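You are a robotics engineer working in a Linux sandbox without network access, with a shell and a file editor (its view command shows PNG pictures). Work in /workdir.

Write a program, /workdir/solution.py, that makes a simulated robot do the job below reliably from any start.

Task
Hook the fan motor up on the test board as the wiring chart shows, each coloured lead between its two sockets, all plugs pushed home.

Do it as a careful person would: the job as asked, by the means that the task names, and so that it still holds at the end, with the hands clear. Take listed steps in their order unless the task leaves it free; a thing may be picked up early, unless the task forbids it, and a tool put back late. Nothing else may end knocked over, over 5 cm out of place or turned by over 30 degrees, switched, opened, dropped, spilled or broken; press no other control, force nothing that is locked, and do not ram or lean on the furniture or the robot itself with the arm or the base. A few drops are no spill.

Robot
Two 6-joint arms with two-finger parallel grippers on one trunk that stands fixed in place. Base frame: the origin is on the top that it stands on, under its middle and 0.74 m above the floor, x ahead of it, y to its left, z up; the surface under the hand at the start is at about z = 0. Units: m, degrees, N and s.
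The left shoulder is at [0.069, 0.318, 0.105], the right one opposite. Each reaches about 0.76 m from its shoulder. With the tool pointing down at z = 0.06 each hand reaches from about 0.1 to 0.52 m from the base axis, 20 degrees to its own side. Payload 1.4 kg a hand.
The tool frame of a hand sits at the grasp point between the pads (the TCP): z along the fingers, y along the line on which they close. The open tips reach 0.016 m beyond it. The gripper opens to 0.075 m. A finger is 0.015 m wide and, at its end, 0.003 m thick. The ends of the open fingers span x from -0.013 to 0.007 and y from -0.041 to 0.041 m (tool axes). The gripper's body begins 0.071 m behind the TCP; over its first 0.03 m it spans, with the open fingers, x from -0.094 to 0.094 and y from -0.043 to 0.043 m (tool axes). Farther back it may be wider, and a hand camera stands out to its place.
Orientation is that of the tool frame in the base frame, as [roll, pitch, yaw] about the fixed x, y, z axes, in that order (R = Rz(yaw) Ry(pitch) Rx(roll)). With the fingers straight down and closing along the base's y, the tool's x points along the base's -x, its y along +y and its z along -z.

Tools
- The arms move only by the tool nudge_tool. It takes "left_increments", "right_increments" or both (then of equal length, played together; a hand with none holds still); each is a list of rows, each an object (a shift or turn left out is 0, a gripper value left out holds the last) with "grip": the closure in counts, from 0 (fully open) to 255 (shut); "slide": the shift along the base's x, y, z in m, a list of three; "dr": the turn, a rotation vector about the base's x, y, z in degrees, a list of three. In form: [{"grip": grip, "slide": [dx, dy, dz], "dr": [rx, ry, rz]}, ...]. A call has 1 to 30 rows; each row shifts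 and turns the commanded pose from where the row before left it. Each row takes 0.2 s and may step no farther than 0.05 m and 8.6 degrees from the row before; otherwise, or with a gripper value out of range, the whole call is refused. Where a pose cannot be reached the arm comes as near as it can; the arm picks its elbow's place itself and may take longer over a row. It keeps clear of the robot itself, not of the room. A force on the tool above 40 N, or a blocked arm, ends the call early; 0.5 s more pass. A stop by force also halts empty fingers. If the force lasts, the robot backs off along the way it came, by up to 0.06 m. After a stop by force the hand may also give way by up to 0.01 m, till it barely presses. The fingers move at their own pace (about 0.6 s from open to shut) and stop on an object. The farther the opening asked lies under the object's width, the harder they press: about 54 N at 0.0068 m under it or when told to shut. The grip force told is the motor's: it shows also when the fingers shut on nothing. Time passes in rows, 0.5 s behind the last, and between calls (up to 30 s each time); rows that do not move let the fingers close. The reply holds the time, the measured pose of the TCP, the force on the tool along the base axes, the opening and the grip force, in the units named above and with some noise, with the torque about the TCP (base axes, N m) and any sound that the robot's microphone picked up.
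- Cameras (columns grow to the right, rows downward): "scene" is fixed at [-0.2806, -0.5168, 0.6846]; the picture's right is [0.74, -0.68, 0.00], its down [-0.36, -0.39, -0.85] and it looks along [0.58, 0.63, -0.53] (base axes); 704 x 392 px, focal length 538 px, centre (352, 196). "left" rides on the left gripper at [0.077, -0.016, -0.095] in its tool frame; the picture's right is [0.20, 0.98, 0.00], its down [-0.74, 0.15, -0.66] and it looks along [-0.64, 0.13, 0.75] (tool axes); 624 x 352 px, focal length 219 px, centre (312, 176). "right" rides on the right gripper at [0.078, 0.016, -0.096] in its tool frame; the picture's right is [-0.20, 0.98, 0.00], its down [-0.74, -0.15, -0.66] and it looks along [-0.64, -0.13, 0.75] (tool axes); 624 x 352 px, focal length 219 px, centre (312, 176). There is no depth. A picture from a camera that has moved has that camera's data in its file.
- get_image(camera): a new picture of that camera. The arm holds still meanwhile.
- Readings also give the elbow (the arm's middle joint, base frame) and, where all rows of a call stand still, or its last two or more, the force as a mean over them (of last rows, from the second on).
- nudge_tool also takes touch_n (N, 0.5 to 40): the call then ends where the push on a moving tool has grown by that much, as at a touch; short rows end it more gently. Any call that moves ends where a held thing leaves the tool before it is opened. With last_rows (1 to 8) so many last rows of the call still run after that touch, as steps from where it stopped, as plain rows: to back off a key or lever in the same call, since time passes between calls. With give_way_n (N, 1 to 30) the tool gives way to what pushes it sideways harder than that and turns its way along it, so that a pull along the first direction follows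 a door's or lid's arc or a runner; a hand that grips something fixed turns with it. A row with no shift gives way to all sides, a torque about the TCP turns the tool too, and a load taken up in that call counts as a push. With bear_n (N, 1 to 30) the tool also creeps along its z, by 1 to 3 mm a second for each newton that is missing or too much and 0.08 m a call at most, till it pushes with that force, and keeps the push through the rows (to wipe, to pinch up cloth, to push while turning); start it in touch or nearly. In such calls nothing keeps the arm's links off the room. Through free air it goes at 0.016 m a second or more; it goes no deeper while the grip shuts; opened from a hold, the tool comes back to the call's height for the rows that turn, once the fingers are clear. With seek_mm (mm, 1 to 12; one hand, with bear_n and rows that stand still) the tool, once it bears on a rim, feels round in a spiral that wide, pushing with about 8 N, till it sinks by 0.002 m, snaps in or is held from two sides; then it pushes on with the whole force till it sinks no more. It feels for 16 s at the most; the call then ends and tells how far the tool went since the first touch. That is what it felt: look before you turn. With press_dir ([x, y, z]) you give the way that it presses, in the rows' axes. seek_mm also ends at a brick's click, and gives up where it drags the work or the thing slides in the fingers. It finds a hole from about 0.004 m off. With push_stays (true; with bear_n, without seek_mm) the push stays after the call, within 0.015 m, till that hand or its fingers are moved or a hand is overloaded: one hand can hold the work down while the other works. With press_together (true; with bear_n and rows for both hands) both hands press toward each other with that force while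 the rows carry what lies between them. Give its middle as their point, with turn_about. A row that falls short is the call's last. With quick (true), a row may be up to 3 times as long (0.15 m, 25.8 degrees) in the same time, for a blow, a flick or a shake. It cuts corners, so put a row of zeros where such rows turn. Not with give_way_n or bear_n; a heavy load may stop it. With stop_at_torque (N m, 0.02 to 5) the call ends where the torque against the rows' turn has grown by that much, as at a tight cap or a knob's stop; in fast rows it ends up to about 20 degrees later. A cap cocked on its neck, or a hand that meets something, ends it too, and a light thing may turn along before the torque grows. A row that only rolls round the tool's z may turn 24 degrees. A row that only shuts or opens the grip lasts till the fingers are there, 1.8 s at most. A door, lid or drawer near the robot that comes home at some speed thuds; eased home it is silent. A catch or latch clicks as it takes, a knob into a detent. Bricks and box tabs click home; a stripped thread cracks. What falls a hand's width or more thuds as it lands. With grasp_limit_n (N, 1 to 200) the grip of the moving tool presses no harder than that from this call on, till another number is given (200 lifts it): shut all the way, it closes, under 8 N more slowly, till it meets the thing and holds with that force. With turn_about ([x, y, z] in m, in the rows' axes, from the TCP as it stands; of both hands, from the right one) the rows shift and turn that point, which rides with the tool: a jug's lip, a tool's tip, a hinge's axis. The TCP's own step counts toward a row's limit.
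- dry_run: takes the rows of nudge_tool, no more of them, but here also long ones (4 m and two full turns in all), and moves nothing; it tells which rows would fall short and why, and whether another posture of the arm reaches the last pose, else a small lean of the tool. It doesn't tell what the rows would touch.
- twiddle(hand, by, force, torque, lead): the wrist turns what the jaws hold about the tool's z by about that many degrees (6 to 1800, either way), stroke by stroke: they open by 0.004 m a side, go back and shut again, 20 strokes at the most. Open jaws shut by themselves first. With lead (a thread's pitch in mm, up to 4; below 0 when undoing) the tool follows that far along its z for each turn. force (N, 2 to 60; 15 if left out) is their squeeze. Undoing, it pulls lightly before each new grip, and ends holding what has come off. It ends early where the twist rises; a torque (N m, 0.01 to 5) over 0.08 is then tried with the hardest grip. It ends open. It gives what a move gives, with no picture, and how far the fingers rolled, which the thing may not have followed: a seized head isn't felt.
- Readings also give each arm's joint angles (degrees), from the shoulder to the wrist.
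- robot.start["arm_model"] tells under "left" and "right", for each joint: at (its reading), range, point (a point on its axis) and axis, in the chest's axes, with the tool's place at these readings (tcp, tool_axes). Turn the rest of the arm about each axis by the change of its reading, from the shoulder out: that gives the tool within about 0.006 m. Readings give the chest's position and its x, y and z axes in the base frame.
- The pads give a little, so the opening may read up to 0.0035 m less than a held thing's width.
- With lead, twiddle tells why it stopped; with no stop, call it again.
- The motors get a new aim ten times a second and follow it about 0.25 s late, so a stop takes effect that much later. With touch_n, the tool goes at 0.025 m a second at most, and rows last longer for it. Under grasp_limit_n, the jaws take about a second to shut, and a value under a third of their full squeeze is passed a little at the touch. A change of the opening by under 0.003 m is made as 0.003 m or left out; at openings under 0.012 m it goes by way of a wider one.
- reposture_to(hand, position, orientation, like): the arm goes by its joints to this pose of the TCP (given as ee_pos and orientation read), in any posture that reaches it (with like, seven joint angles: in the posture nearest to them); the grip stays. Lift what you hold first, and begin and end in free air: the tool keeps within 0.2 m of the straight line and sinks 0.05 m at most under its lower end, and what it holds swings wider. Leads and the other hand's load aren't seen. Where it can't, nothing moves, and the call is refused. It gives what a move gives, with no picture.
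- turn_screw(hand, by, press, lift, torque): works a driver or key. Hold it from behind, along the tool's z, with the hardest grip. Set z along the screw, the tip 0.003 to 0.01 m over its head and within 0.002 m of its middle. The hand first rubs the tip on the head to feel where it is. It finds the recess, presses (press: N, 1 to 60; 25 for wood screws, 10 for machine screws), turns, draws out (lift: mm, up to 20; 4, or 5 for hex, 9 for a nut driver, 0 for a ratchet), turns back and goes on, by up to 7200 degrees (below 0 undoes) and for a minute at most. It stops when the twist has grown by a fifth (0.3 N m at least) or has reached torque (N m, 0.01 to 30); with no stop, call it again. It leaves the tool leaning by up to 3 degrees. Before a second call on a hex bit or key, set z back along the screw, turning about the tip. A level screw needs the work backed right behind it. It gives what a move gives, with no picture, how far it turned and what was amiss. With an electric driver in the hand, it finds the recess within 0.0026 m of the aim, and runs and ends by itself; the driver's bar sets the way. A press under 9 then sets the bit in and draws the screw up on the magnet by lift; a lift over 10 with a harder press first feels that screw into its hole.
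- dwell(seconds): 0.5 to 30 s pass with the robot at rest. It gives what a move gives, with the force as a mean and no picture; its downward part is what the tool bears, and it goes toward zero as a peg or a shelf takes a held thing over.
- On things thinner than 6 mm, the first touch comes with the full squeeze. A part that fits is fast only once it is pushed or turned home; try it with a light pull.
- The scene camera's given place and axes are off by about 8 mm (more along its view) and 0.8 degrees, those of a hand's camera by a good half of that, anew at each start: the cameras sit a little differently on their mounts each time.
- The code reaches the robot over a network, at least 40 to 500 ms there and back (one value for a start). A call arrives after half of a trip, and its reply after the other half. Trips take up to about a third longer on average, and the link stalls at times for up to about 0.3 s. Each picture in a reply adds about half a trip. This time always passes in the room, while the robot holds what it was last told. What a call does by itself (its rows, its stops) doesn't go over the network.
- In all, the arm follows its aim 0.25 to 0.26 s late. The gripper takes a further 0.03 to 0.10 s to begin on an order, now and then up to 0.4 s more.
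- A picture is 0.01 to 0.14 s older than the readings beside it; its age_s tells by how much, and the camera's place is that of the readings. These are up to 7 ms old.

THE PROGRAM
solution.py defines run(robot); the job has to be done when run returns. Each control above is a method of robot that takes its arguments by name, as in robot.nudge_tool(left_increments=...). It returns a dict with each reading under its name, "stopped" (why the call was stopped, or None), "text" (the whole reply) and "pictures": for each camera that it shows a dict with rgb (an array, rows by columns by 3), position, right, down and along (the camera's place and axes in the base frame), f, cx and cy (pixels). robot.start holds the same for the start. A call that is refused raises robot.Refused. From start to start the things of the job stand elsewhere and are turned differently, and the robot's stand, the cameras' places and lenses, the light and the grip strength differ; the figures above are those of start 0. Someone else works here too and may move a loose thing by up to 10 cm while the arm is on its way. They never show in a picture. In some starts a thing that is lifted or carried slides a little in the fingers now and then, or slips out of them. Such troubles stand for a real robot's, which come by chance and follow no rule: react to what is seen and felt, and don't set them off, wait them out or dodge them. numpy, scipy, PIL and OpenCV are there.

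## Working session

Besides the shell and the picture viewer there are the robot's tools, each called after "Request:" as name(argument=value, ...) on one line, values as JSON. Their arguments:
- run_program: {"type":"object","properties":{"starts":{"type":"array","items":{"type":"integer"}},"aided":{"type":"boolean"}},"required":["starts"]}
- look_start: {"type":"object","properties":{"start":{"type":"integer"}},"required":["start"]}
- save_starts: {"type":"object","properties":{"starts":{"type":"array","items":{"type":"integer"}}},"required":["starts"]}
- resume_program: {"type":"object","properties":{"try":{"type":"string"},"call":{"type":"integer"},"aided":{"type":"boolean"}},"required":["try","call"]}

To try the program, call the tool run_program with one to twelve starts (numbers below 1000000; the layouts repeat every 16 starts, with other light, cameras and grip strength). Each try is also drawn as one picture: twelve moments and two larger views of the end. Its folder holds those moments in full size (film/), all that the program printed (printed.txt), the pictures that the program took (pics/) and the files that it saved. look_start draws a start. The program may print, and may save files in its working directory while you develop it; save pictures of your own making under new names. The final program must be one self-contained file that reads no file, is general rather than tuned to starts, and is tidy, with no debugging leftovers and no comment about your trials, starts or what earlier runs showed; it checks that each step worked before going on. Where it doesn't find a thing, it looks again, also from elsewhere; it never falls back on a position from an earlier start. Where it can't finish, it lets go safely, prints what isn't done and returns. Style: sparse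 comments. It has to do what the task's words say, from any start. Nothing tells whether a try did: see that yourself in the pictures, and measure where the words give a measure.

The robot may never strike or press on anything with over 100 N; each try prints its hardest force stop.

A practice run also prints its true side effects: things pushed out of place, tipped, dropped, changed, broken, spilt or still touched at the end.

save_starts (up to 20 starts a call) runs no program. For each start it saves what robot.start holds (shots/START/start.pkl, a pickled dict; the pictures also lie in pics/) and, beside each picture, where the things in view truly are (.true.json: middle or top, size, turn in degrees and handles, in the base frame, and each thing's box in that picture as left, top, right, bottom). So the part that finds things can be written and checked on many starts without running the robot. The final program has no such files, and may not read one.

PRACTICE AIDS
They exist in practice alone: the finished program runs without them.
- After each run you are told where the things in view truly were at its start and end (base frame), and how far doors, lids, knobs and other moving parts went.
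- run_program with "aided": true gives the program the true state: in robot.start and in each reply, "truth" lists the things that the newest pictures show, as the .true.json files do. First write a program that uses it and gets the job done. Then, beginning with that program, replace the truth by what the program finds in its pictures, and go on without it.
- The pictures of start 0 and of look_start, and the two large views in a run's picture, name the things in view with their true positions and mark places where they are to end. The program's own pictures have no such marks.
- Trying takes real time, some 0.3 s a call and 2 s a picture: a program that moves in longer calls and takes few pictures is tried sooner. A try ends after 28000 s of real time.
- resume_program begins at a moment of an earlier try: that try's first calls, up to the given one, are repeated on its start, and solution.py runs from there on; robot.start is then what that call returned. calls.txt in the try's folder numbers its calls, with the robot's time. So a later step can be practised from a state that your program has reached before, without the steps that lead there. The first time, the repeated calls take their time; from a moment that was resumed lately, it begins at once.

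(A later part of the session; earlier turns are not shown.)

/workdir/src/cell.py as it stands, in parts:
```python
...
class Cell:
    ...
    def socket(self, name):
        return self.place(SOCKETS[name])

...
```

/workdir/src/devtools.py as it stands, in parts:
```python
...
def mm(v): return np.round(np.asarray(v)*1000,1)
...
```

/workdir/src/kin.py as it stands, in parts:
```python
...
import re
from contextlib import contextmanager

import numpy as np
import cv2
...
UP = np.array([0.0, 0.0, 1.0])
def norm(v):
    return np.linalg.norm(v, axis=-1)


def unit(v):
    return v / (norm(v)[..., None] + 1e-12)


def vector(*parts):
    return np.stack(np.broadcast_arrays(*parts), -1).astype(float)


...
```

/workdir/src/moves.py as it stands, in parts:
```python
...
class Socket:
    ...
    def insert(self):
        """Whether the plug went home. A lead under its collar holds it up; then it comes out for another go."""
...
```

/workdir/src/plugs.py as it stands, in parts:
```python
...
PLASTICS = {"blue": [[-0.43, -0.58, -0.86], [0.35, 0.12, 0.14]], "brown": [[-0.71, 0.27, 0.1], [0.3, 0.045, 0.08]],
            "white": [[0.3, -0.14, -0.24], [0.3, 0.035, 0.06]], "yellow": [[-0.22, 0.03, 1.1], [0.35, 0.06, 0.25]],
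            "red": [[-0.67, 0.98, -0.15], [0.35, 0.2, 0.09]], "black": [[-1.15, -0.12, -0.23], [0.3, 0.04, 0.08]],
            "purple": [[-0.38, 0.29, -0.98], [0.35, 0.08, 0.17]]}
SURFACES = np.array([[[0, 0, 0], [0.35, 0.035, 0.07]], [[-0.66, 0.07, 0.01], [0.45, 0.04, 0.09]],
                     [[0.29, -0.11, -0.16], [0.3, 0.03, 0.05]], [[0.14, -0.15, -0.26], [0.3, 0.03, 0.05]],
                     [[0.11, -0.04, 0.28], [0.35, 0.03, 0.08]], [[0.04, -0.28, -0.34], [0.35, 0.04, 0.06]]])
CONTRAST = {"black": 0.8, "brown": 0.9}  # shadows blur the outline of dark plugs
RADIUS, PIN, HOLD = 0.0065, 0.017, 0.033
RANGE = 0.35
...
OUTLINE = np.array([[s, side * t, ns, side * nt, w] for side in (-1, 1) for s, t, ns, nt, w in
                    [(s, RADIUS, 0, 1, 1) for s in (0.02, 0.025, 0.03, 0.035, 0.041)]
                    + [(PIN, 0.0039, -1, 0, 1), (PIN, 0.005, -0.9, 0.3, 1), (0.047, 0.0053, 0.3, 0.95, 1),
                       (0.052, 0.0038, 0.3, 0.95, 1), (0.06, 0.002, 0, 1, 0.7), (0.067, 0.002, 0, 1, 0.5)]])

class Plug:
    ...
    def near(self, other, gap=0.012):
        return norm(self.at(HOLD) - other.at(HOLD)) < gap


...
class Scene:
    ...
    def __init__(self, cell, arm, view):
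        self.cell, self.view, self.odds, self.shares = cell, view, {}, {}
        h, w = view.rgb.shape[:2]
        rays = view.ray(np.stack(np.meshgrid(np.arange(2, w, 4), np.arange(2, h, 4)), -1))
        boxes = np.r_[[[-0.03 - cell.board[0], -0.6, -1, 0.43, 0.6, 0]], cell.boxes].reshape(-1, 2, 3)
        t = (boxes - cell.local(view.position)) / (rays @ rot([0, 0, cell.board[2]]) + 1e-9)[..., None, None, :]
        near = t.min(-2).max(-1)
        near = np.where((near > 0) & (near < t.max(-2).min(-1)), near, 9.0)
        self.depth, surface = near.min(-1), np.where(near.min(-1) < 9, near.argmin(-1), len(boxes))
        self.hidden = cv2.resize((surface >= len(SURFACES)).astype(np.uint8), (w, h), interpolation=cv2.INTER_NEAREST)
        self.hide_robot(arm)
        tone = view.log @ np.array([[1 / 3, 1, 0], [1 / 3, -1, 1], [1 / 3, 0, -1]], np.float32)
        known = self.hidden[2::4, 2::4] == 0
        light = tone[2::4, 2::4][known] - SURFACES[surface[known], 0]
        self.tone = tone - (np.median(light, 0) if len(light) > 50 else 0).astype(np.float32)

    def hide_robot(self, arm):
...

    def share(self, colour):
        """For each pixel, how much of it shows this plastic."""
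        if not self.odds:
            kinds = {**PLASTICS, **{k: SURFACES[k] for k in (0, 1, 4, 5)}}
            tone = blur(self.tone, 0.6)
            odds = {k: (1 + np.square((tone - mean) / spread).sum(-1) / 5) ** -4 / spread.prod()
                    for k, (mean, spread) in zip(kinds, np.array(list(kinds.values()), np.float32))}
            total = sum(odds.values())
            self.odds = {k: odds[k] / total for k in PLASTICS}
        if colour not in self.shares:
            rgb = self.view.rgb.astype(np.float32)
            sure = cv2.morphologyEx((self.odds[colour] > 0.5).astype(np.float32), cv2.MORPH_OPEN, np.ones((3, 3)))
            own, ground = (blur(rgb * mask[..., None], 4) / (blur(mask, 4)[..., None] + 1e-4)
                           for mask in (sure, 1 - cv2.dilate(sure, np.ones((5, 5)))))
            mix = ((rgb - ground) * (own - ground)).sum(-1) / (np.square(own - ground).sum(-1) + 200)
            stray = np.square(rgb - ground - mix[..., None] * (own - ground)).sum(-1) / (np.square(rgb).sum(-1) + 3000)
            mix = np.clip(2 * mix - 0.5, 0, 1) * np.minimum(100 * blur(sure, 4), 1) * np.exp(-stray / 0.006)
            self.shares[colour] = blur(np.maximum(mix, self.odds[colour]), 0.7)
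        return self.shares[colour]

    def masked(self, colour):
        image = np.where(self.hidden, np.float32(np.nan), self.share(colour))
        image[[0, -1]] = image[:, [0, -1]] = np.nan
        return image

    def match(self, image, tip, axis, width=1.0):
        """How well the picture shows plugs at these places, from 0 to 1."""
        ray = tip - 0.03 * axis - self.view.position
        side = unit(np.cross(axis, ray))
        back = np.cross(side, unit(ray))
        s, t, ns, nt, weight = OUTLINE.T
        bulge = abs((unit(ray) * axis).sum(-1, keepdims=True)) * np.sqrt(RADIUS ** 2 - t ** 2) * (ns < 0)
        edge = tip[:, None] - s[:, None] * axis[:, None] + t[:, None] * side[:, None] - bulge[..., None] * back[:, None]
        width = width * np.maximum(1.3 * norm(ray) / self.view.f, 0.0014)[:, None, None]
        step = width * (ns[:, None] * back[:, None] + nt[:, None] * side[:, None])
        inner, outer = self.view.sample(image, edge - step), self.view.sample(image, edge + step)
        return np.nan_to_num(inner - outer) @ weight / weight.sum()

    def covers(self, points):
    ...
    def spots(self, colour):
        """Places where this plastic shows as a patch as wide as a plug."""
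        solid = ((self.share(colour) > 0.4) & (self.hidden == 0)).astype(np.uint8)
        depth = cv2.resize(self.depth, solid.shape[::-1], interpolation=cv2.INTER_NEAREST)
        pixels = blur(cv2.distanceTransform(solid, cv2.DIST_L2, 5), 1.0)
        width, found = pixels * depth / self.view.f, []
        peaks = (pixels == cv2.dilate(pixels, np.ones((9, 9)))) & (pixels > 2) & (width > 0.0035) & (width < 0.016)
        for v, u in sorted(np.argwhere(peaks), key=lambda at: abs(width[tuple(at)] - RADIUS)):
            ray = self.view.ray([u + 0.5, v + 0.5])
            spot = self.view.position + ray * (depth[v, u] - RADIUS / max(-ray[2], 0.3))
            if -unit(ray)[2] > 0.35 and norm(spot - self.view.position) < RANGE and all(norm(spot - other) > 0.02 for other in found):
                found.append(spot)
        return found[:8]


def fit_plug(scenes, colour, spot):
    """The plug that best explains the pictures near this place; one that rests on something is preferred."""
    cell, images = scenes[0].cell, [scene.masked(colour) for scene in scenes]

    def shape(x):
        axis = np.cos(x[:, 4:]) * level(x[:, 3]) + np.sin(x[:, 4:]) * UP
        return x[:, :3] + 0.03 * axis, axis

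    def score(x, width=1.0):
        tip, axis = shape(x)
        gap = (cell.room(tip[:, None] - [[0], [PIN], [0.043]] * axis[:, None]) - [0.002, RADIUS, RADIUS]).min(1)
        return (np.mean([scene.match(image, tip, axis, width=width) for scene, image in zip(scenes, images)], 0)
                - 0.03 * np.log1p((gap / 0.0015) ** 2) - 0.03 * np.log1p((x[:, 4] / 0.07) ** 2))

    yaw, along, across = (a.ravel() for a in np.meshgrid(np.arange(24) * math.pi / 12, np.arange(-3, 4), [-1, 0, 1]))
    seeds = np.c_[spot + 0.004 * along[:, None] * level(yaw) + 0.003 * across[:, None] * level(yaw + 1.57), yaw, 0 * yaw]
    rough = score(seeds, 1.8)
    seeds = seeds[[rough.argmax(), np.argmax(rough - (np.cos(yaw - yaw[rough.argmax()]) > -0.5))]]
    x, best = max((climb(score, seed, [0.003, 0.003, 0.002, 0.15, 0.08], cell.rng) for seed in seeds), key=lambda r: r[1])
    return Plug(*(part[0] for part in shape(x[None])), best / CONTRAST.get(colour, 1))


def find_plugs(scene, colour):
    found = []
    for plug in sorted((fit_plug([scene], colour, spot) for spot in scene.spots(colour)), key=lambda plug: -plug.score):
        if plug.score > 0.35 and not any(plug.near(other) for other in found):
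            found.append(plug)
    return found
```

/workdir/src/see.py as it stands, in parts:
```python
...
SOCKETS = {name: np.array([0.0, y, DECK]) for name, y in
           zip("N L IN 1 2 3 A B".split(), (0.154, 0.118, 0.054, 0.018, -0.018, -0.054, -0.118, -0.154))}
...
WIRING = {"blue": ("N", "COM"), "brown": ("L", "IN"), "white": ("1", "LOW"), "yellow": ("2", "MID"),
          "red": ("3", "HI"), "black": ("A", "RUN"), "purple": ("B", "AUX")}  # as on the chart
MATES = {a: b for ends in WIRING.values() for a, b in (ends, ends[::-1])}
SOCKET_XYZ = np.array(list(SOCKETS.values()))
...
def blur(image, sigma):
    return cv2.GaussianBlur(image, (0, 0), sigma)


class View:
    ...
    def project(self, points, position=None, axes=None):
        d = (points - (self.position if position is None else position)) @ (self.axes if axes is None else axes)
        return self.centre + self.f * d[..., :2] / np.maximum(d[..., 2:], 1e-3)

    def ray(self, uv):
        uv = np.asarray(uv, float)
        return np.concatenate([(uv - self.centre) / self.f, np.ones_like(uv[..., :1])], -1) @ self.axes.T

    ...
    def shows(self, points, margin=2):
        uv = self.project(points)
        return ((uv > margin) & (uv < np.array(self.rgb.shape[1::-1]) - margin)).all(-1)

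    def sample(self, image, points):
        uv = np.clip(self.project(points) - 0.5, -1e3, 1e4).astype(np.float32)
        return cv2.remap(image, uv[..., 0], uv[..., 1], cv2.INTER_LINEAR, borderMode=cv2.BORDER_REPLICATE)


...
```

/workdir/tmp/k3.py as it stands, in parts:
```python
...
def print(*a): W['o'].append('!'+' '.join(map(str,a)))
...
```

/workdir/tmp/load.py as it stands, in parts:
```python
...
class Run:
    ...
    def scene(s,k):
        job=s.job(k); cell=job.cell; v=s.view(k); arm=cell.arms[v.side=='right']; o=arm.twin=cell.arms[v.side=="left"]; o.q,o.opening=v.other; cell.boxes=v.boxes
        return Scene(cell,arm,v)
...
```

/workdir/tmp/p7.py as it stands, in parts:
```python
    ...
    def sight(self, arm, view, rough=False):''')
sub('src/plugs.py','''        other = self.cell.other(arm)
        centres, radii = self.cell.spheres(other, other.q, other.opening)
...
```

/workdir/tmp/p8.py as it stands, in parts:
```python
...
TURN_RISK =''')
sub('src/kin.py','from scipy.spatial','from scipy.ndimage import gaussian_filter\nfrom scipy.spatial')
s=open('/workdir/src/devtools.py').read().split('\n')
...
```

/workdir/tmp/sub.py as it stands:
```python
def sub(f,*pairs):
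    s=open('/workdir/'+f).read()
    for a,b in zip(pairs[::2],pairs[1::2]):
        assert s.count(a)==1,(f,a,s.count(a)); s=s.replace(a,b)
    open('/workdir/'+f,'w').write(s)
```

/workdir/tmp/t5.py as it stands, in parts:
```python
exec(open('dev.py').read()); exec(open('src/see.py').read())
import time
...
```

View /workdir/tmp/a.png

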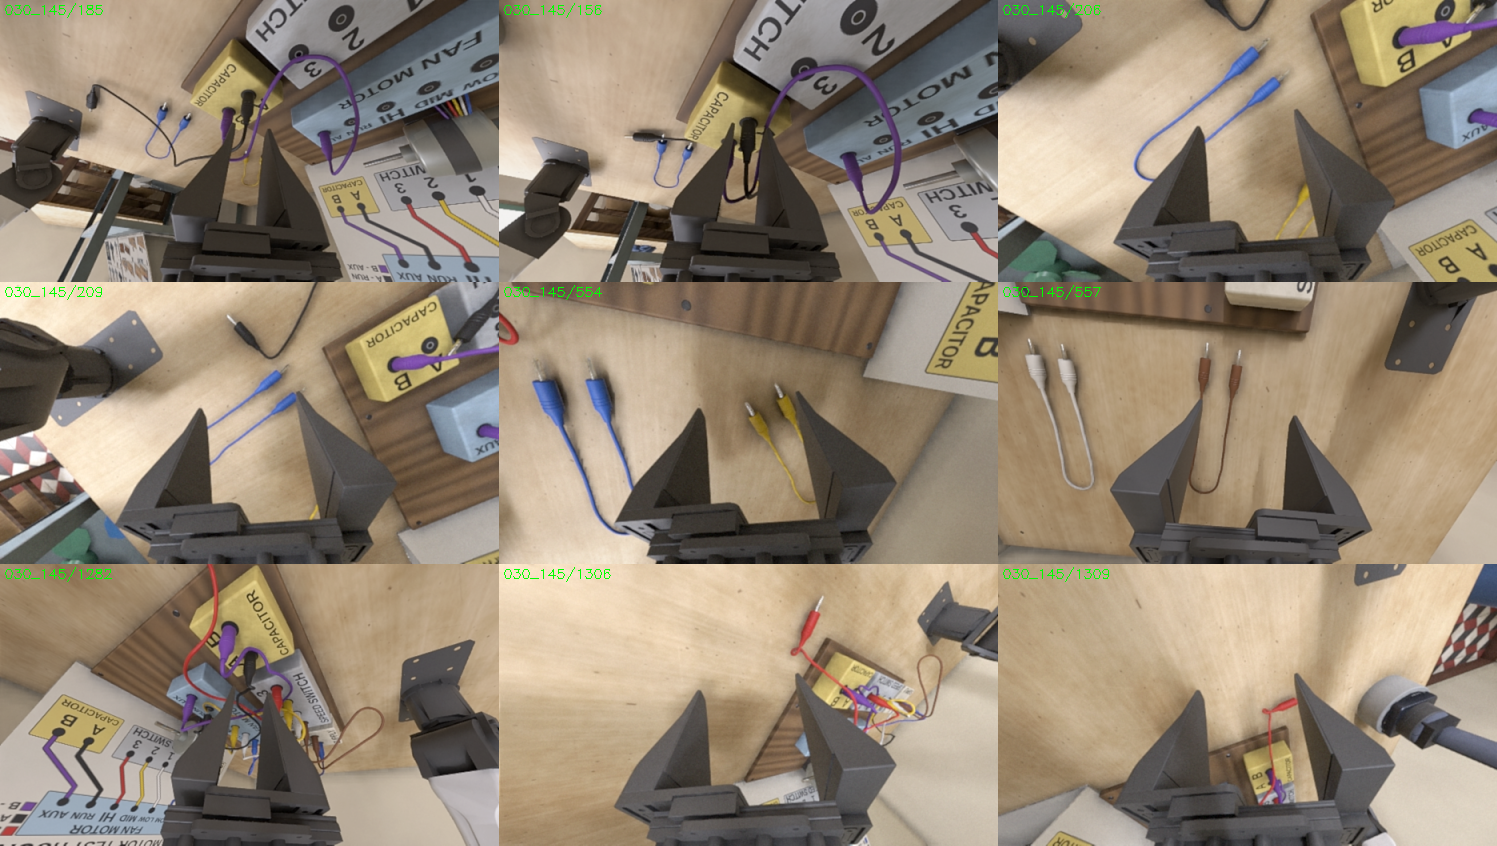

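```bash
cd /workdir && python3 - <<'E'
import sys; sys.path.insert(0,'tmp')
from sub import sub
sub('src/see.py','MATES = {','COLOURS = {name: colour for colour, ends in WIRING.items() for name in ends}\nMATES = {',
'''    def sample(self, image, points):
        uv = np.clip(self.project(points) - 0.5, -1e3, 1e4).astype(np.float32)''','''    def sample(self, image, points):
        uv = np.clip(self.project(points) * len(image) / len(self.rgb) - 0.5, -1e3, 1e4).astype(np.float32)''')
sub('src/plugs.py','''CONTRAST = {"black": 0.8, "brown": 0.9}  # shadows blur the outline of dark plugs
''','''TONE = np.array([[1 / 3, 1, 0], [1 / 3, -1, 1], [1 / 3, 0, -1]], np.float32)
CONTRAST = {"black": 0.87, "brown": 0.97}  # shadows blur the outline of dark plugs
''',
'''[(s, RADIUS, 0, 1, 1) for s in (0.02, 0.025, 0.03, 0.035, 0.041)]
                    + [(PIN, 0.0039, -1, 0, 1), (PIN, 0.005, -0.9, 0.3, 1), (0.047, 0.0053, 0.3, 0.95, 1),
                       (0.052, 0.0038, 0.3, 0.95, 1), (0.06, 0.002, 0, 1, 0.7), (0.067, 0.002, 0, 1, 0.5)]])''',
'''[(s, 0.0063, 0, 1, 1) for s in (0.02, 0.025, 0.03, 0.035, 0.04)]
                    + [(PIN, 0.0037, -1, 0, 1), (PIN, 0.005, -0.9, 0.3, 1), (0.0445, 0.005, 0.4, 0.9, 1),
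                       (0.049, 0.0035, 0.15, 1, 1), (0.054, 0.0029, 0.1, 1, 0.8), (0.06, 0.0018, 0, 1, 0.6),
                       (0.066, 0.0018, 0, 1, 0.4)]])''',
"self.cell, self.view, self.odds, self.shares = cell, view, {}, {}","self.cell, self.view, self.shares = cell, view, {}",
'''        tone = view.log @ np.array([[1 / 3, 1, 0], [1 / 3, -1, 1], [1 / 3, 0, -1]], np.float32)
        known = self.hidden[2::4, 2::4] == 0
        light = tone[2::4, 2::4][known] - SURFACES[surface[known], 0]
        self.tone = tone - (np.median(light, 0) if len(light) > 50 else 0).astype(np.float32)
''','''        tone, known = view.log @ TONE, self.hidden[2::4, 2::4] == 0
        light = tone[2::4, 2::4][known] - SURFACES[surface[known], 0]
        self.light = np.median(light if len(light) > 50 else tone.reshape(-1, 3), 0).astype(np.float32)
        self.tone = tone - self.light
''',
'''    def share(self, colour):
        """For each pixel, how much of it shows this plastic."""
        if not self.odds:
            kinds = {**PLASTICS, **{k: SURFACES[k] for k in (0, 1, 4, 5)}}
            tone = blur(self.tone, 0.6)
            odds = {k: (1 + np.square((tone - mean) / spread).sum(-1) / 5) ** -4 / spread.prod()
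                    for k, (mean, spread) in zip(kinds, np.array(list(kinds.values()), np.float32))}
            total = sum(odds.values())
            self.odds = {k: odds[k] / total for k in PLASTICS}
''','''    @cached_property
    def odds(self):
        kinds, tone = {**PLASTICS, **{k: SURFACES[k] for k in (0, 1, 4, 5)}}, blur(self.tone, 0.6)
        odds = {k: (1 + np.square((tone - mean) / spread).sum(-1) / 5) ** -4 / spread.prod()
                for k, (mean, spread) in zip(kinds, np.array(list(kinds.values()), np.float32))}
        total = sum(odds.values())
        return {k: odds[k] / total for k in PLASTICS}

    @cached_property
    def edges(self):
        """The structure tensor at twice the picture's size, scaled so that all clear edges count alike."""
        rgb = cv2.resize(np.exp(self.view.log / 2), None, fx=2, fy=2, interpolation=cv2.INTER_CUBIC)
        dv, du = np.gradient(blur(rgb, 1.0), axis=(0, 1))
        tensor = np.dstack([(du * du).sum(2), (du * dv).sum(2), (dv * dv).sum(2)])
        return tensor / (cv2.dilate(tensor[..., 0] + tensor[..., 2], np.ones((9, 9))) + 0.02)[..., None]

    def share(self, colour):
        """For each pixel, how much of it shows this plastic."""
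''',
'''    def match(self, image, tip, axis, width=1.0):
        """How well the picture shows plugs at these places, from 0 to 1."""''','''    def match(self, image, tip, axis, rough):
        """How well colours and edges show plugs at these places, from 0 to about 1."""''',
"width = width * np.maximum(1.3","width = (1.8 if rough else 1) * np.maximum(1.3",
'''        return np.nan_to_num(inner - outer) @ weight / weight.sum()
''','''        fill = np.average(np.nan_to_num(inner - outer), 1, weight)
        if rough:
            return fill
        u, v = np.moveaxis(unit(self.view.project(edge + step) - self.view.project(edge)), -1, 0)
        sharp = (self.view.sample(self.edges, edge) * vector(u * u, 2 * u * v, v * v)).sum(-1) * np.isfinite(inner + outer)
        return 0.45 * fill + 0.7 * np.average(sharp, 1, weight) * np.clip(fill / 0.25, 0, 1)
''',
"all(norm(spot - other) > 0.02 for other in found)","all(norm(spot - other) > 0.012 for other in found)",
"return found[:8]","return found[:10]",
'''def fit_plug(scenes, colour, spot):
    """The plug that best explains the pictures near this place; one that rests on something is preferred."""
    cell, images = scenes[0].cell, [scene.masked(colour) for scene in scenes]
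''','''def fit_plug(scene, colour, spot):
    """The plug that best explains the picture near this place; one that rests on something is preferred."""
    cell, image = scene.cell, scene.masked(colour)
''',
"def score(x, width=1.0):","def score(x, rough=False):",
'''        return (np.mean([scene.match(image, tip, axis, width=width) for scene, image in zip(scenes, images)], 0)
                - 0.03 * np.log1p((gap / 0.0015) ** 2) - 0.03 * np.log1p((x[:, 4] / 0.07) ** 2))''',
'''        return scene.match(image, tip, axis, rough) - 0.03 * (np.log1p((gap / 0.0015) ** 2) + np.log1p((x[:, 4] / 0.07) ** 2))''',
"score(seeds, 1.8)","score(seeds, rough=True)","fit_plug([scene], colour","fit_plug(scene, colour",
"not any(plug.near(other) for other in found)","not any(plug.near(other, 0.01) for other in found)")
sub('src/kin.py','from contextlib import contextmanager\n','from contextlib import contextmanager\nfrom functools import cached_property\n')
open('src/plugs.py','a').write('''

class Elevation:
    """A picture of a socket, redrawn on the upright plane through it that faces the camera; lengths in mm."""

    ACROSS, UPWARD, LIFTS = np.arange(-10, 11), np.arange(-14, 15), np.arange(-6, 53)  # shifts, in quarter mm

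    def __init__(self, scene, name):
        self.scene, self.colour, self.place = scene, COLOURS[name], scene.cell.socket(name)
        self.ray = scene.view.position - self.place
        z, y = np.mgrid[-96:210, -56:57, :1][:2] / 4000
        self.grid = self.place + y * unit(np.cross(UP, self.ray)) + z * UP

    def slope(self, height):
        return (self.ray[2] - height / 1000) / norm(self.ray[:2])

    def arc(self, radius, height, span):
        turn = np.linspace(0.06, span, 12)
        return np.c_[radius * np.sin(turn), height - radius * self.slope(height) * np.cos(turn)]

    def shoulder(self):
        z, rings = np.arange(25, 35, 0.7), np.arange(20, 39.5, 0.1)
        radii = np.interp(rings, [25.5, 31.2, 39.5], [6.3, 3.7, 2.6])
        return np.c_[np.sqrt((radii ** 2 - ((z[:, None] - rings) / max(self.slope(28), 0.1)) ** 2).max(1)), z]

    def across(self, image, half, shifts):
        """The outward gradients along a line and its mirror image, for all shifts; clear edges count alike."""
        slopes = np.stack(np.gradient(image, axis=(1, 0)), -1)
        slopes /= (cv2.dilate(norm(norm(slopes)), np.ones((9, 9))) + 0.4)[..., None, None]
        points, normals = (np.r_[a, a * [-1, 1]] for a in (half, unit(np.gradient(half, axis=0)[:, ::-1] * [1, -1])))
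        col, row = (np.round(4 * points).astype(int) + [56, 96]).T[..., None, None]
        return np.einsum("pzyck,pk->pzyc", slopes[(row + shifts[:, None]).clip(0, len(image) - 1), col + self.ACROSS], normals)

    def lift(self):
        """How far the plug stands above its seat, in m, and how clearly that shows, from 0 to 1."""
        view, shifts = self.scene.view, self.LIFTS[:, None] + self.UPWARD
        if not (view.shows(self.place, 10) and norm(self.ray) < 0.32 and 0.25 < self.slope(0) < 2.2):
            return 0.0, 0.0
        grey = np.exp((self.scene.light + PLASTICS["black"][0]) * [0, 1, 1] @ np.linalg.inv(TONE))
        rgb, barrel = blur(view.sample(np.exp(view.log), self.grid) / grey, 1.5), np.s_[100:190, 40:72]
        tint, heights = np.median(rgb[barrel], (0, 1)), np.unique(shifts)
        rim = (np.maximum(self.across(rgb, self.arc(8.4, 0, 1.4), self.UPWARD).sum(-1) / math.sqrt(3), 0) ** 3).mean(0)
        body = cv2.dilate((norm(self.across(rgb, self.shoulder(), heights)) ** 3).mean(0), np.ones((1, 3)))
        if self.colour != "black":
            plastic = np.maximum(rgb @ unit(tint - (self.colour != "white") * tint.mean()), 0)[..., None]
            body = 0.3 * body + 0.7 * (np.maximum(-self.across(plastic, self.arc(6.3, 0.7, 1.2), heights), 0) ** 3).mean((0, 3))
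        body = body[shifts - heights[0]]
        fit = rim + body - 0.002 * (self.UPWARD[:, None] ** 2 + self.ACROSS ** 2)
        best = np.unravel_index(fit.argmax(), fit.shape)
        signs = [rim[best[1:]] - 0.3, body[best] - 0.25, view.sample(self.scene.odds[self.colour], self.grid)[barrel].mean()]
        detail = norm(view.project(self.place + 0.001 * UP) - view.project(self.place))
        return self.LIFTS[best[0]] / 4000, np.clip(np.divide(signs, 0.3), 0, 1).prod() * min(detail, 1) ** 2
''')
E
cat > tmp/g7.py <<'E'
import sys,time; exec(open('/workdir/tmp/load.py').read()); import collections
from multiprocessing import Pool
D=pickle.load(open('/workdir/keep/set030.pkl','rb')); R=functools.lru_cache(1)(Run)
def one(o):
    r=R(o['run'])
    if o['kind']=='opened': return [('o',o['run'][4:],o['name'],o['z'] or (-57 if o['snap'] and o['call']<min([x['call'] for x in r.E if x['kind']=='lift']+[1e9]) else -60),*Elevation(r.scene(o['call']),o['name']).lift())]
    S=[r.scene(k) for k in o['calls']]; out=[]; hs=np.arange(-1.5,13,.1); t0=time.process_time()
    for n in SOCKETS:
        L=[Elevation(s,n).lift() for s in S]; v=sum(w*np.exp(-((hs-1000*h)/1.2)**2) for h,w in L)
        out.append(('r',o['run'][4:],n,o['z'][n] or (-60 if n in o['lifted'] or o['run']=='030_145' and n in('A','HI','RUN') else -57),hs[v.argmax()]/1000,v.max()))
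    return out+[('t',time.process_time()-t0)]
with Pool(2) as p: O=[x for o in p.map(one,D,10) for x in o]
print('cpu/8 views',np.mean([o[1] for o in O if o[0]=='t']))
for kind in 'or':
  for z in(57,-57,58,59,60,-60):
    G=[o for o in O if o[0]==kind and o[3]==z]; g=sorted((o for o in G if o[5]>.3),key=lambda o:o[4])
    print(kind,z,len(G),len(g),' '.join(f'{1000*o[4]:.1f}'+(kind=='r')*f'/{o[5]:.1f}({o[1]}{o[2]})' for o in (g[-8:] if abs(z)==57 else g)))
E
time OMP_NUM_THREADS=1 python3 tmp/g7.py; OMP_NUM_THREADS=1 python3 tmp/h1.py
```

```text
cpu/8 views 1.4253422855909095
o 57 148 105 1.0 1.2 1.2 1.2 1.2 1.2 1.5 1.5
o -57 41 34 0.5 0.5 0.8 0.8 0.8 1.0 1.0 1.0
o 58 4 3 1.8 1.8 2.2
o 59 26 12 1.5 1.8 2.0 2.0 2.2 2.5 2.5 2.8 2.8 3.0 3.2 3.2
o 60 13 5 3.0 3.8 3.8 4.0 4.2
o -60 22 13 0.8 1.0 1.2 1.8 1.8 2.0 2.8 3.0 3.0 3.0 3.5 4.0 4.0
r 57 207 180 1.0/0.4(148L) 1.2/0.5(1372) 1.4/0.9(139LOW) 1.4/2.1(144L) 1.4/0.5(148COM) 1.5/1.0(141IN) 1.6/0.9(140IN) 1.6/1.5(1402)
r -57 68 63 0.5/1.3(143AUX) 0.5/1.2(143AUX) 0.5/1.4(148AUX) 0.6/1.5(141A) 0.6/2.1(143A) 3.2/1.2(145B) 3.2/0.6(145B) 3.5/0.4(146RUN)
r 58 6 6 1.1/1.4(139MID) 1.4/2.7(137L) 1.5/1.2(144N) 1.6/4.1(1373) 1.7/3.3(144N) 1.8/3.3(1432)
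r 59 5 4 1.7/3.8(1461) 1.8/2.9(137A) 2.2/0.6(139HI) 3.2/1.2(137IN)
r 60 4 3 2.6/2.8(139N) 3.5/2.2(138MID) 3.6/1.5(1401)
r -60 18 10 0.0/2.0(144A) 0.2/0.8(148B) 0.4/2.9(139B) 0.9/1.8(140RUN) 2.4/2.7(146A) 2.6/2.1(147A) 3.4/0.7(138RUN) 3.4/1.4(143A) 6.5/0.6(145RUN) 7.5/0.5(145RUN)
cpu 0.15
blu 82 miss 0 score [0.63 0.75 0.89] flip 0 along [-2.2 -1.2  0.4] across [0.8 2. ] yaw [0.9 5.1] false [0.39 0.16 0.14 0.12 0.09 0.05]
bro 57 miss 0 score [0.68 0.71 0.84] flip 0 along [-2.3 -0.9  0.2] across [0.7 2.1] yaw [0.8 5.1] false [0.49 0.48 0.48 0.47 0.44 0.43]
whi 59 miss 0 score [0.58 0.75 0.83] flip 0 along [-3.4 -0.8  0.6] across [0.5 3. ] yaw [1.1 8.2] false [0.44 0.44 0.42 0.41 0.37 0.26]
yel 115 miss 0 score [0.63 0.67 0.77] flip 0 along [-2.8 -1.   1.1] across [ 0.8 12.8] yaw [ 1.  21.5] false [0.56 0.42 0.41 0.41 0.41 0.39]
red 55 miss 0 score [0.8  0.83 0.9 ] flip 0 along [-2.2 -1.2  0.1] across [0.7 1.5] yaw [ 0.8 10.2] false [0.17 0.13 0.11 0.07 0.05]
bla 76 miss 0 score [0.61 0.67 0.84] flip 1 along [-1.9 -0.   1.9] across [1.  2.4] yaw [1.1 6.1] false [0.88 0.82 0.4  0.38 0.36 0.35]
pur 41 miss 0 score [0.72 0.79 0.87] flip 0 along [-2.5 -0.6  0.2] across [0.3 1.8] yaw [0.3 1.1] false [0.95 0.86 0.74 0.44 0.36 0.22]
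real	0m47.128s
user	1m28.444s
sys	0m1.114s
```

```bash
cd /workdir && wc -l src/*.py && cat mk.sh && cat src/kin.py src/arm.py
```

```text
   196 src/arm.py
    45 src/base0.py
   297 src/cell.py
   106 src/devtools.py
    53 src/expbase.py
    53 src/find.py
   282 src/job.py
   111 src/kin.py
   408 src/moves.py
   237 src/plugs.py
   147 src/see.py
  1935 total
cd /workdir; cat src/kin.py src/see.py src/arm.py src/cell.py src/plugs.py src/find.py src/moves.py src/job.py src/devtools.py $1 > solution.py; python3 -m py_compile solution.py
import math
import re
from contextlib import contextmanager
from functools import cached_property

import numpy as np
import cv2
from scipy.ndimage import gaussian_filter
from scipy.spatial.transform import Rotation

UP = np.array([0.0, 0.0, 1.0])


def norm(v):
    return np.linalg.norm(v, axis=-1)


def unit(v):
    return v / (norm(v)[..., None] + 1e-12)


def vector(*parts):
    return np.stack(np.broadcast_arrays(*parts), -1).astype(float)


def level(angle):
    return vector(np.cos(angle), np.sin(angle), 0)


def bearing(v):
    return np.arctan2(v[..., 1], v[..., 0])


def wrap(a):
    return (a + math.pi) % (2 * math.pi) - math.pi


def rot(vec):
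    return Rotation.from_rotvec(vec).as_matrix()


def rotvec(R):
    return Rotation.from_matrix(R).as_rotvec()


def tool_axes(heading, lean, tilt=0.0):
    """Tool frame whose camera looks toward `heading`; a lean lowers the camera, a tilt lowers one finger."""
    return Rotation.from_euler("ZXY", vector(heading, tilt, -lean)).as_matrix() * [-1, 1, -1]


class Chain:
    """Kinematics of one arm, from the robot's own arm model. Poses and joint vectors may come in stacks."""

    def __init__(self, model, chest):
        self.used = [i for i, axis in enumerate(model["axis"]) if np.linalg.norm(axis) > 0.5]
        self.axis = unit(np.array(model["axis"])[self.used])
        self.point = np.array([model["point"][i] for i in self.used]) + chest
        self.at = np.radians([model["at"][i] for i in self.used])
        self.lo, self.hi = np.radians([model["range"][i] for i in self.used]).T
        self.tcp = np.array(model["tcp"]) + chest
        self.axes = Rotation.from_matrix(np.array(model["tool_axes"]).T).as_matrix()
        self.base = self.point[0] * [1, 1, 0]
        z = self.axes[:, 2]
        along = np.linalg.lstsq(np.c_[z, -self.axis[4]], self.point[4] - self.point[5], rcond=None)[0][0]
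        wrist = self.point[5] + along * z
        self.wrist = (wrist - self.tcp) @ self.axes
        self.shoulder = norm((self.point[1] - self.base)[:2]), self.point[1][2]
        self.links = norm(np.diff([*self.point[1:4], wrist], axis=0))
        self.zero = self._angles(self.tcp, self.axes)
        self.sign = np.sign(wrap(self._angles(*self.forward(self.at + 0.01 * np.eye(6))) - self.zero).diagonal())

    def frames(self, q):
        """Tool pose, and a point on each joint's axis with that axis."""
        angle = (q - self.at)[..., None, None]
        cross = np.cross(np.eye(3), self.axis[:, None])
        steps = np.eye(3) + np.sin(angle) * cross + (1 - np.cos(angle)) * (cross @ cross)
        R, p = np.eye(3), np.broadcast_to(self.point[0], (*steps.shape[:-3], 3))
        points, axes = [], []
        for i, link in enumerate(np.diff(self.point, axis=0, append=[self.tcp])):
            R = R @ steps[..., i, :, :]
            points.append(p)
            axes.append(R @ self.axis[i])
            p = p + R @ link
        return p, R @ self.axes, np.stack(points, -2), np.stack(axes, -2)

    def forward(self, q):
        return self.frames(q)[:2]

    def _angles(self, p, R):
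        w = p + R @ self.wrist - self.base
        turn, z = bearing(w), R[..., 2]
        pitch = np.arctan2((z * level(turn)).sum(-1), -z[..., 2])
        swing = np.arcsin(np.clip((z * level(turn + math.pi / 2)).sum(-1), -1, 1))
        a, b, c = self.links
        r = norm(w[..., :2]) - c * np.sin(pitch) - self.shoulder[0]
        h = w[..., 2] + c * np.cos(pitch) - self.shoulder[1]
        d = np.hypot(r, h)
        d = np.where((d > abs(a - b) + 1e-3) & (d < a + b - 1e-4), d, np.nan)
        upper = np.arctan2(h, r) + np.arccos((a * a + d * d - b * b) / (2 * a * d))
        elbow = np.arccos((a * a + b * b - d * d) / (2 * a * b))
        hinge = np.cos(pitch)[..., None] * level(turn) + np.sin(pitch)[..., None] * UP
        roll = np.arctan2((R[..., 1] * hinge).sum(-1), -(R[..., 0] * hinge).sum(-1))
        return vector(turn, upper, elbow, pitch - upper - elbow, swing, roll)

    def inverse(self, p, R):
        middle = (self.lo + self.hi) / 2
        return middle + wrap(self.at + self.sign * (self._angles(p, R) - self.zero) - middle)

    def slack(self, q):
        """Distance to the nearest joint limit, in radians; negative where out of reach."""
        return np.nan_to_num(np.minimum(q - self.lo, self.hi - q).min(-1), nan=-1.0)


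# Calibration terms of an arm: joint offsets, camera shift and turn on its mount, sag, play, shift and tilt of its base.
ERROR_SIGMA = np.array([0.015] * 3 + [0.045] * 3 + [0.006] * 3 + [0.008] * 3 + [0.001, 0.002, 0.006, 0.006]
                       + [0.003] * 3 + [0.005] * 3 + [0.012] * 2)
JOINT_LAG = np.radians([0.19, 0.55, 0.55, 0.38, 0.29, 0.3])
JOINT_STIFFNESS = np.array([80, 80, 80, 11, 11, 11])
JOINT_STEP = np.radians([5, 5, 5, 7, 7, 8])
OPEN = 0.075


class Setback(Exception):
    """A step did not work; the job may try again."""


class Stranded(Setback):
    """A loose plug lies where it cannot be seen or taken."""


@contextmanager
def attempt():
    try:
        yield
    except Setback as setback:
        print(setback)


def persist(step, *args):
    """Does a step, and once or twice more if it does not work."""
    for _ in range(2):
        with attempt():
            return step(*args)
    return step(*args)


class Arm:
    """One arm: turns readings into true poses, and true targets into rows for the robot."""

    def __init__(self, robot, side):
        self.robot, self.side = robot, side
        self.chain = Chain(robot.start["arm_model"][side], np.array(robot.start["chest position"]))
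        self.error, self.sightings, self.tip_pixels = np.zeros(len(ERROR_SIGMA)), [], None
        self.play, self.way, self.trim, self.adrift = 0.0, np.zeros(6), np.zeros(6), False
        self.held, self.tether, self.snapped, self.snags = None, None, False, 0
        self.twin, self.barred = None, []
        self.outlet = 1  # the held plug's lead leaves the fingers away from the camera; -1: toward it
        self.note(robot.start)
        self.aim, self.want, self.home = self.read, self.q, self.q
        self.lens = View(robot.start["pictures"][side])
        p, R = self.read
        self.mount = (self.lens.position - p) @ R, R.T @ self.lens.axes

    def note(self, reply):
        self.read = (np.array(reply[self.side + "_ee_pos"]),
                     Rotation.from_euler("xyz", reply[self.side + "_orientation"], degrees=True).as_matrix())
        self.q, self.angles = self.chain.inverse(*self.read), list(reply[self.side + "_joint angles"])
        if np.isnan(self.q).any():
            self.q = np.radians(self.angles)[self.chain.used]
        self.opening, self.time = reply[self.side + "_opening"], reply["time_s"]
        self.force = np.array(reply[self.side + "_ft_force"])

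    def loads(self, q):
        """Rough torques of gravity on the middle joints, their signs at the wrist, and the side of the play."""
        p, R, points, axes = self.chain.frames(q)
        lever = 10 * ((p + R @ [-0.04, 0, -0.1])[..., None, :] - points[..., 1:5, :])
        lever[..., :2, :] += 4 * (points[..., 3:4, :] - points[..., 1:3, :])
        lever[..., 0, :] += 8 * (points[..., 2, :] - points[..., 1, :])
        torque = (np.cross(UP, lever) * axes[..., 1:5, :]).sum(-1)
        return np.concatenate([torque, np.tanh(torque[..., 2:] / 0.1), np.full_like(torque[..., :1], self.play)], -1)

    @staticmethod
    def offsets(error, loads):
        return error[:6] + (error[12:19] * loads) @ np.eye(6)[[1, 2, 3, 4, 3, 4, 0]]

    def frames(self, q, loads=None, error=None):
        """True pose of the tool and places of the joints at these joint readings."""
        error = self.error if error is None else error
        p, R, points, _ = self.chain.frames(q + self.offsets(error, self.loads(q) if loads is None else loads))
        tilt, base = rot([*error[22:], 0]), self.chain.base + error[19:22]
        return (p - self.chain.base) @ tilt.T + base, tilt @ R, (points - self.chain.base) @ tilt.T + base

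    def pose(self, q=None, loads=None, error=None):
        return self.frames(self.q if q is None else q, loads, error)[:2]

    def joints(self, p, R):
        tilt, base = rot([*self.error[22:], 0]), self.chain.base + self.error[19:22]
        q = self.chain.inverse((p - base) @ tilt + self.chain.base, tilt.T @ R)
        return q - self.offsets(self.error, self.loads(q - self.error[:6]))

    def camera(self, p, R, error=None):
        error = self.error if error is None else error
        return p + R @ (self.mount[0] + error[6:9]), R @ rot(error[9:12]) @ self.mount[1]

    def look(self):
        """A new picture, placed by the calibration."""
        view = View(self.robot.get_image(camera=self.side)["pictures"][self.side])
        R = view.axes @ self.mount[1].T
        q = self.chain.inverse(view.position - R @ self.mount[0], R)
        self.q = self.q if np.isnan(q).any() else q
        view.q, view.loads, view.tool, view.opening = self.q, self.loads(self.q), self.pose(), self.opening
        view.position, view.axes = self.camera(*view.tool)
        return view

    def play_rows(self, rows, options):
        """Makes one call, keeps track of the commanded pose, and returns what cut the call short."""
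        try:
            reply = self.robot.nudge_tool(**{self.side + "_increments": rows}, **options)
        except self.robot.Refused as refusal:
            return f"refused, {refusal}"
        self.note(reply)
        self.snapped |= bool(re.search(r"heard.*snap", reply["text"]))
        steps = np.array([row["slide"] + row["dr"] for row in rows])
        short = re.search(r"out of reach.*?row (\d+).*?short by ([\d.]+) m", reply["text"])
        if short:
            steps = steps[:int(short[1])]
            steps[-1] *= max(1 - float(short[2]) / (norm(steps[-1, :3]) + 1e-6), 0)
        for step in steps:
            self.aim = self.aim[0] + step[:3], rot(np.radians(step[3:])) @ self.aim[1]
        self.aim = self.read if reply["stopped"] else self.aim
        return reply["stopped"] or ("out of reach" if "out of reach" in reply["text"] else None)

    def restart(self):
        """A stop leaves the commanded pose only roughly known; this sets it to where the hand is."""
        self.note(self.robot.dwell(seconds=0.5))
        p, R = self.read
        try:
            self.robot.reposture_to(hand=self.side, position=p.tolist(), like=self.angles,
                                    orientation=Rotation.from_matrix(R).as_euler("xyz", degrees=True).tolist())
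            self.aim, self.adrift = self.read, False
        except self.robot.Refused as refusal:
            print(refusal)

    def run(self, path, grip=None, hold=0, free=True, lead=True, **options):
        """Plays joint vectors, a row each, ahead of the joints' friction; in free air it also learns their offsets."""
        if not np.isfinite(path).all():
            raise Setback(f"the {self.side} arm cannot get there")
        free = free and len(path) > 0
        if free and self.adrift:
            self.restart()
        rows, last = [], self.aim
        for q in path:
            step = q - self.want
            self.way = np.clip(self.way + step / 0.002, -1, 1) if lead else self.way
            self.play = float(np.clip(self.play + step[0] / 0.006, -1, 1))
            command = np.clip(q + self.trim + self.way * JOINT_LAG, self.chain.lo + 0.012, self.chain.hi - 0.012)
            p, R = self.chain.forward(command)
            shift, turn = p - last[0], rotvec(R @ last[1].T)
            n = math.ceil(max(norm(shift) / 0.049, norm(turn) / 0.148, 1e-3))
            rows += [{"slide": (shift / n).tolist(), "dr": np.degrees(turn / n).tolist()} for _ in range(n)]
            last, self.want = (p, R), q
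        rows += [{"slide": [0.0] * 3, "dr": [0.0] * 3} for _ in range(hold)]
        if grip is not None:
            rows = [dict(row, grip=int(np.clip(round(255 * (1 - grip / OPEN)), 0, 255))) for row in rows]
        for i in range(0, len(rows), 30):
            trouble = self.play_rows(rows[i:i + 30], options)
            if trouble:
                self.want, self.way, self.adrift, self.twin.adrift = self.q, np.zeros(6), True, True
                self.snags += free and "force" in trouble
                self.barred += [self.q] * ("reach" in trouble)
                raise Setback(f"the {self.side} arm stopped: {trouble}")
        if free and norm(self.pose()[0] - self.pose(self.want)[0]) > 0.025:
            self.run(sweep(self.want, self.q), free=False)
            self.snags, self.adrift = self.snags + 1, True
            raise Setback(f"something holds the {self.side} hand back")
        if free:
            self.trim = np.clip(self.trim + 0.6 * np.clip(self.want - self.q, -0.012, 0.012), -0.04, 0.04)

    def line(self, p, R, step=0.025, start=None):
        """Joint vectors along the straight way to this pose."""
        p0, R0 = self.pose(self.want if start is None else start)
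        turn = rotvec(R @ R0.T)
        n = math.ceil(max(norm(p - p0) / step, norm(turn) / 0.13, 1e-3))
        t = np.arange(1, n + 1)[:, None] / n
        path = self.joints(p0 + t * (p - p0), rot(t * turn) @ R0)
        if self.chain.slack(path).min() < 0.005:
            raise Setback(f"the {self.side} arm cannot go straight there")
        return list(path)

    @staticmethod
    def run_up(path):
        """Backs every joint off first, so that friction acts the same way all along the path."""
        return [path[0], path[0] - np.where(path[-1] - path[0] < -0.002, -0.012, 0.012), *path]

    def press(self, q, point, force):
        """The joint aims that make the soft arm, at q, push with this force at a point of the tool's frame."""
        p, R, points, axes = self.chain.frames(q)
        return q + (np.cross((p + R @ point)[..., None, :] - points, force) * axes).sum(-1) / JOINT_STIFFNESS

    def where(self, point):
        p, R = self.pose()
        return p + R @ point


def sweep(q0, q1):
    n = math.ceil(max((abs(q1 - q0) / JOINT_STEP).max(), 1e-3))
    return [q0 + (q1 - q0) * k / n for k in range(1, n + 1)]
```

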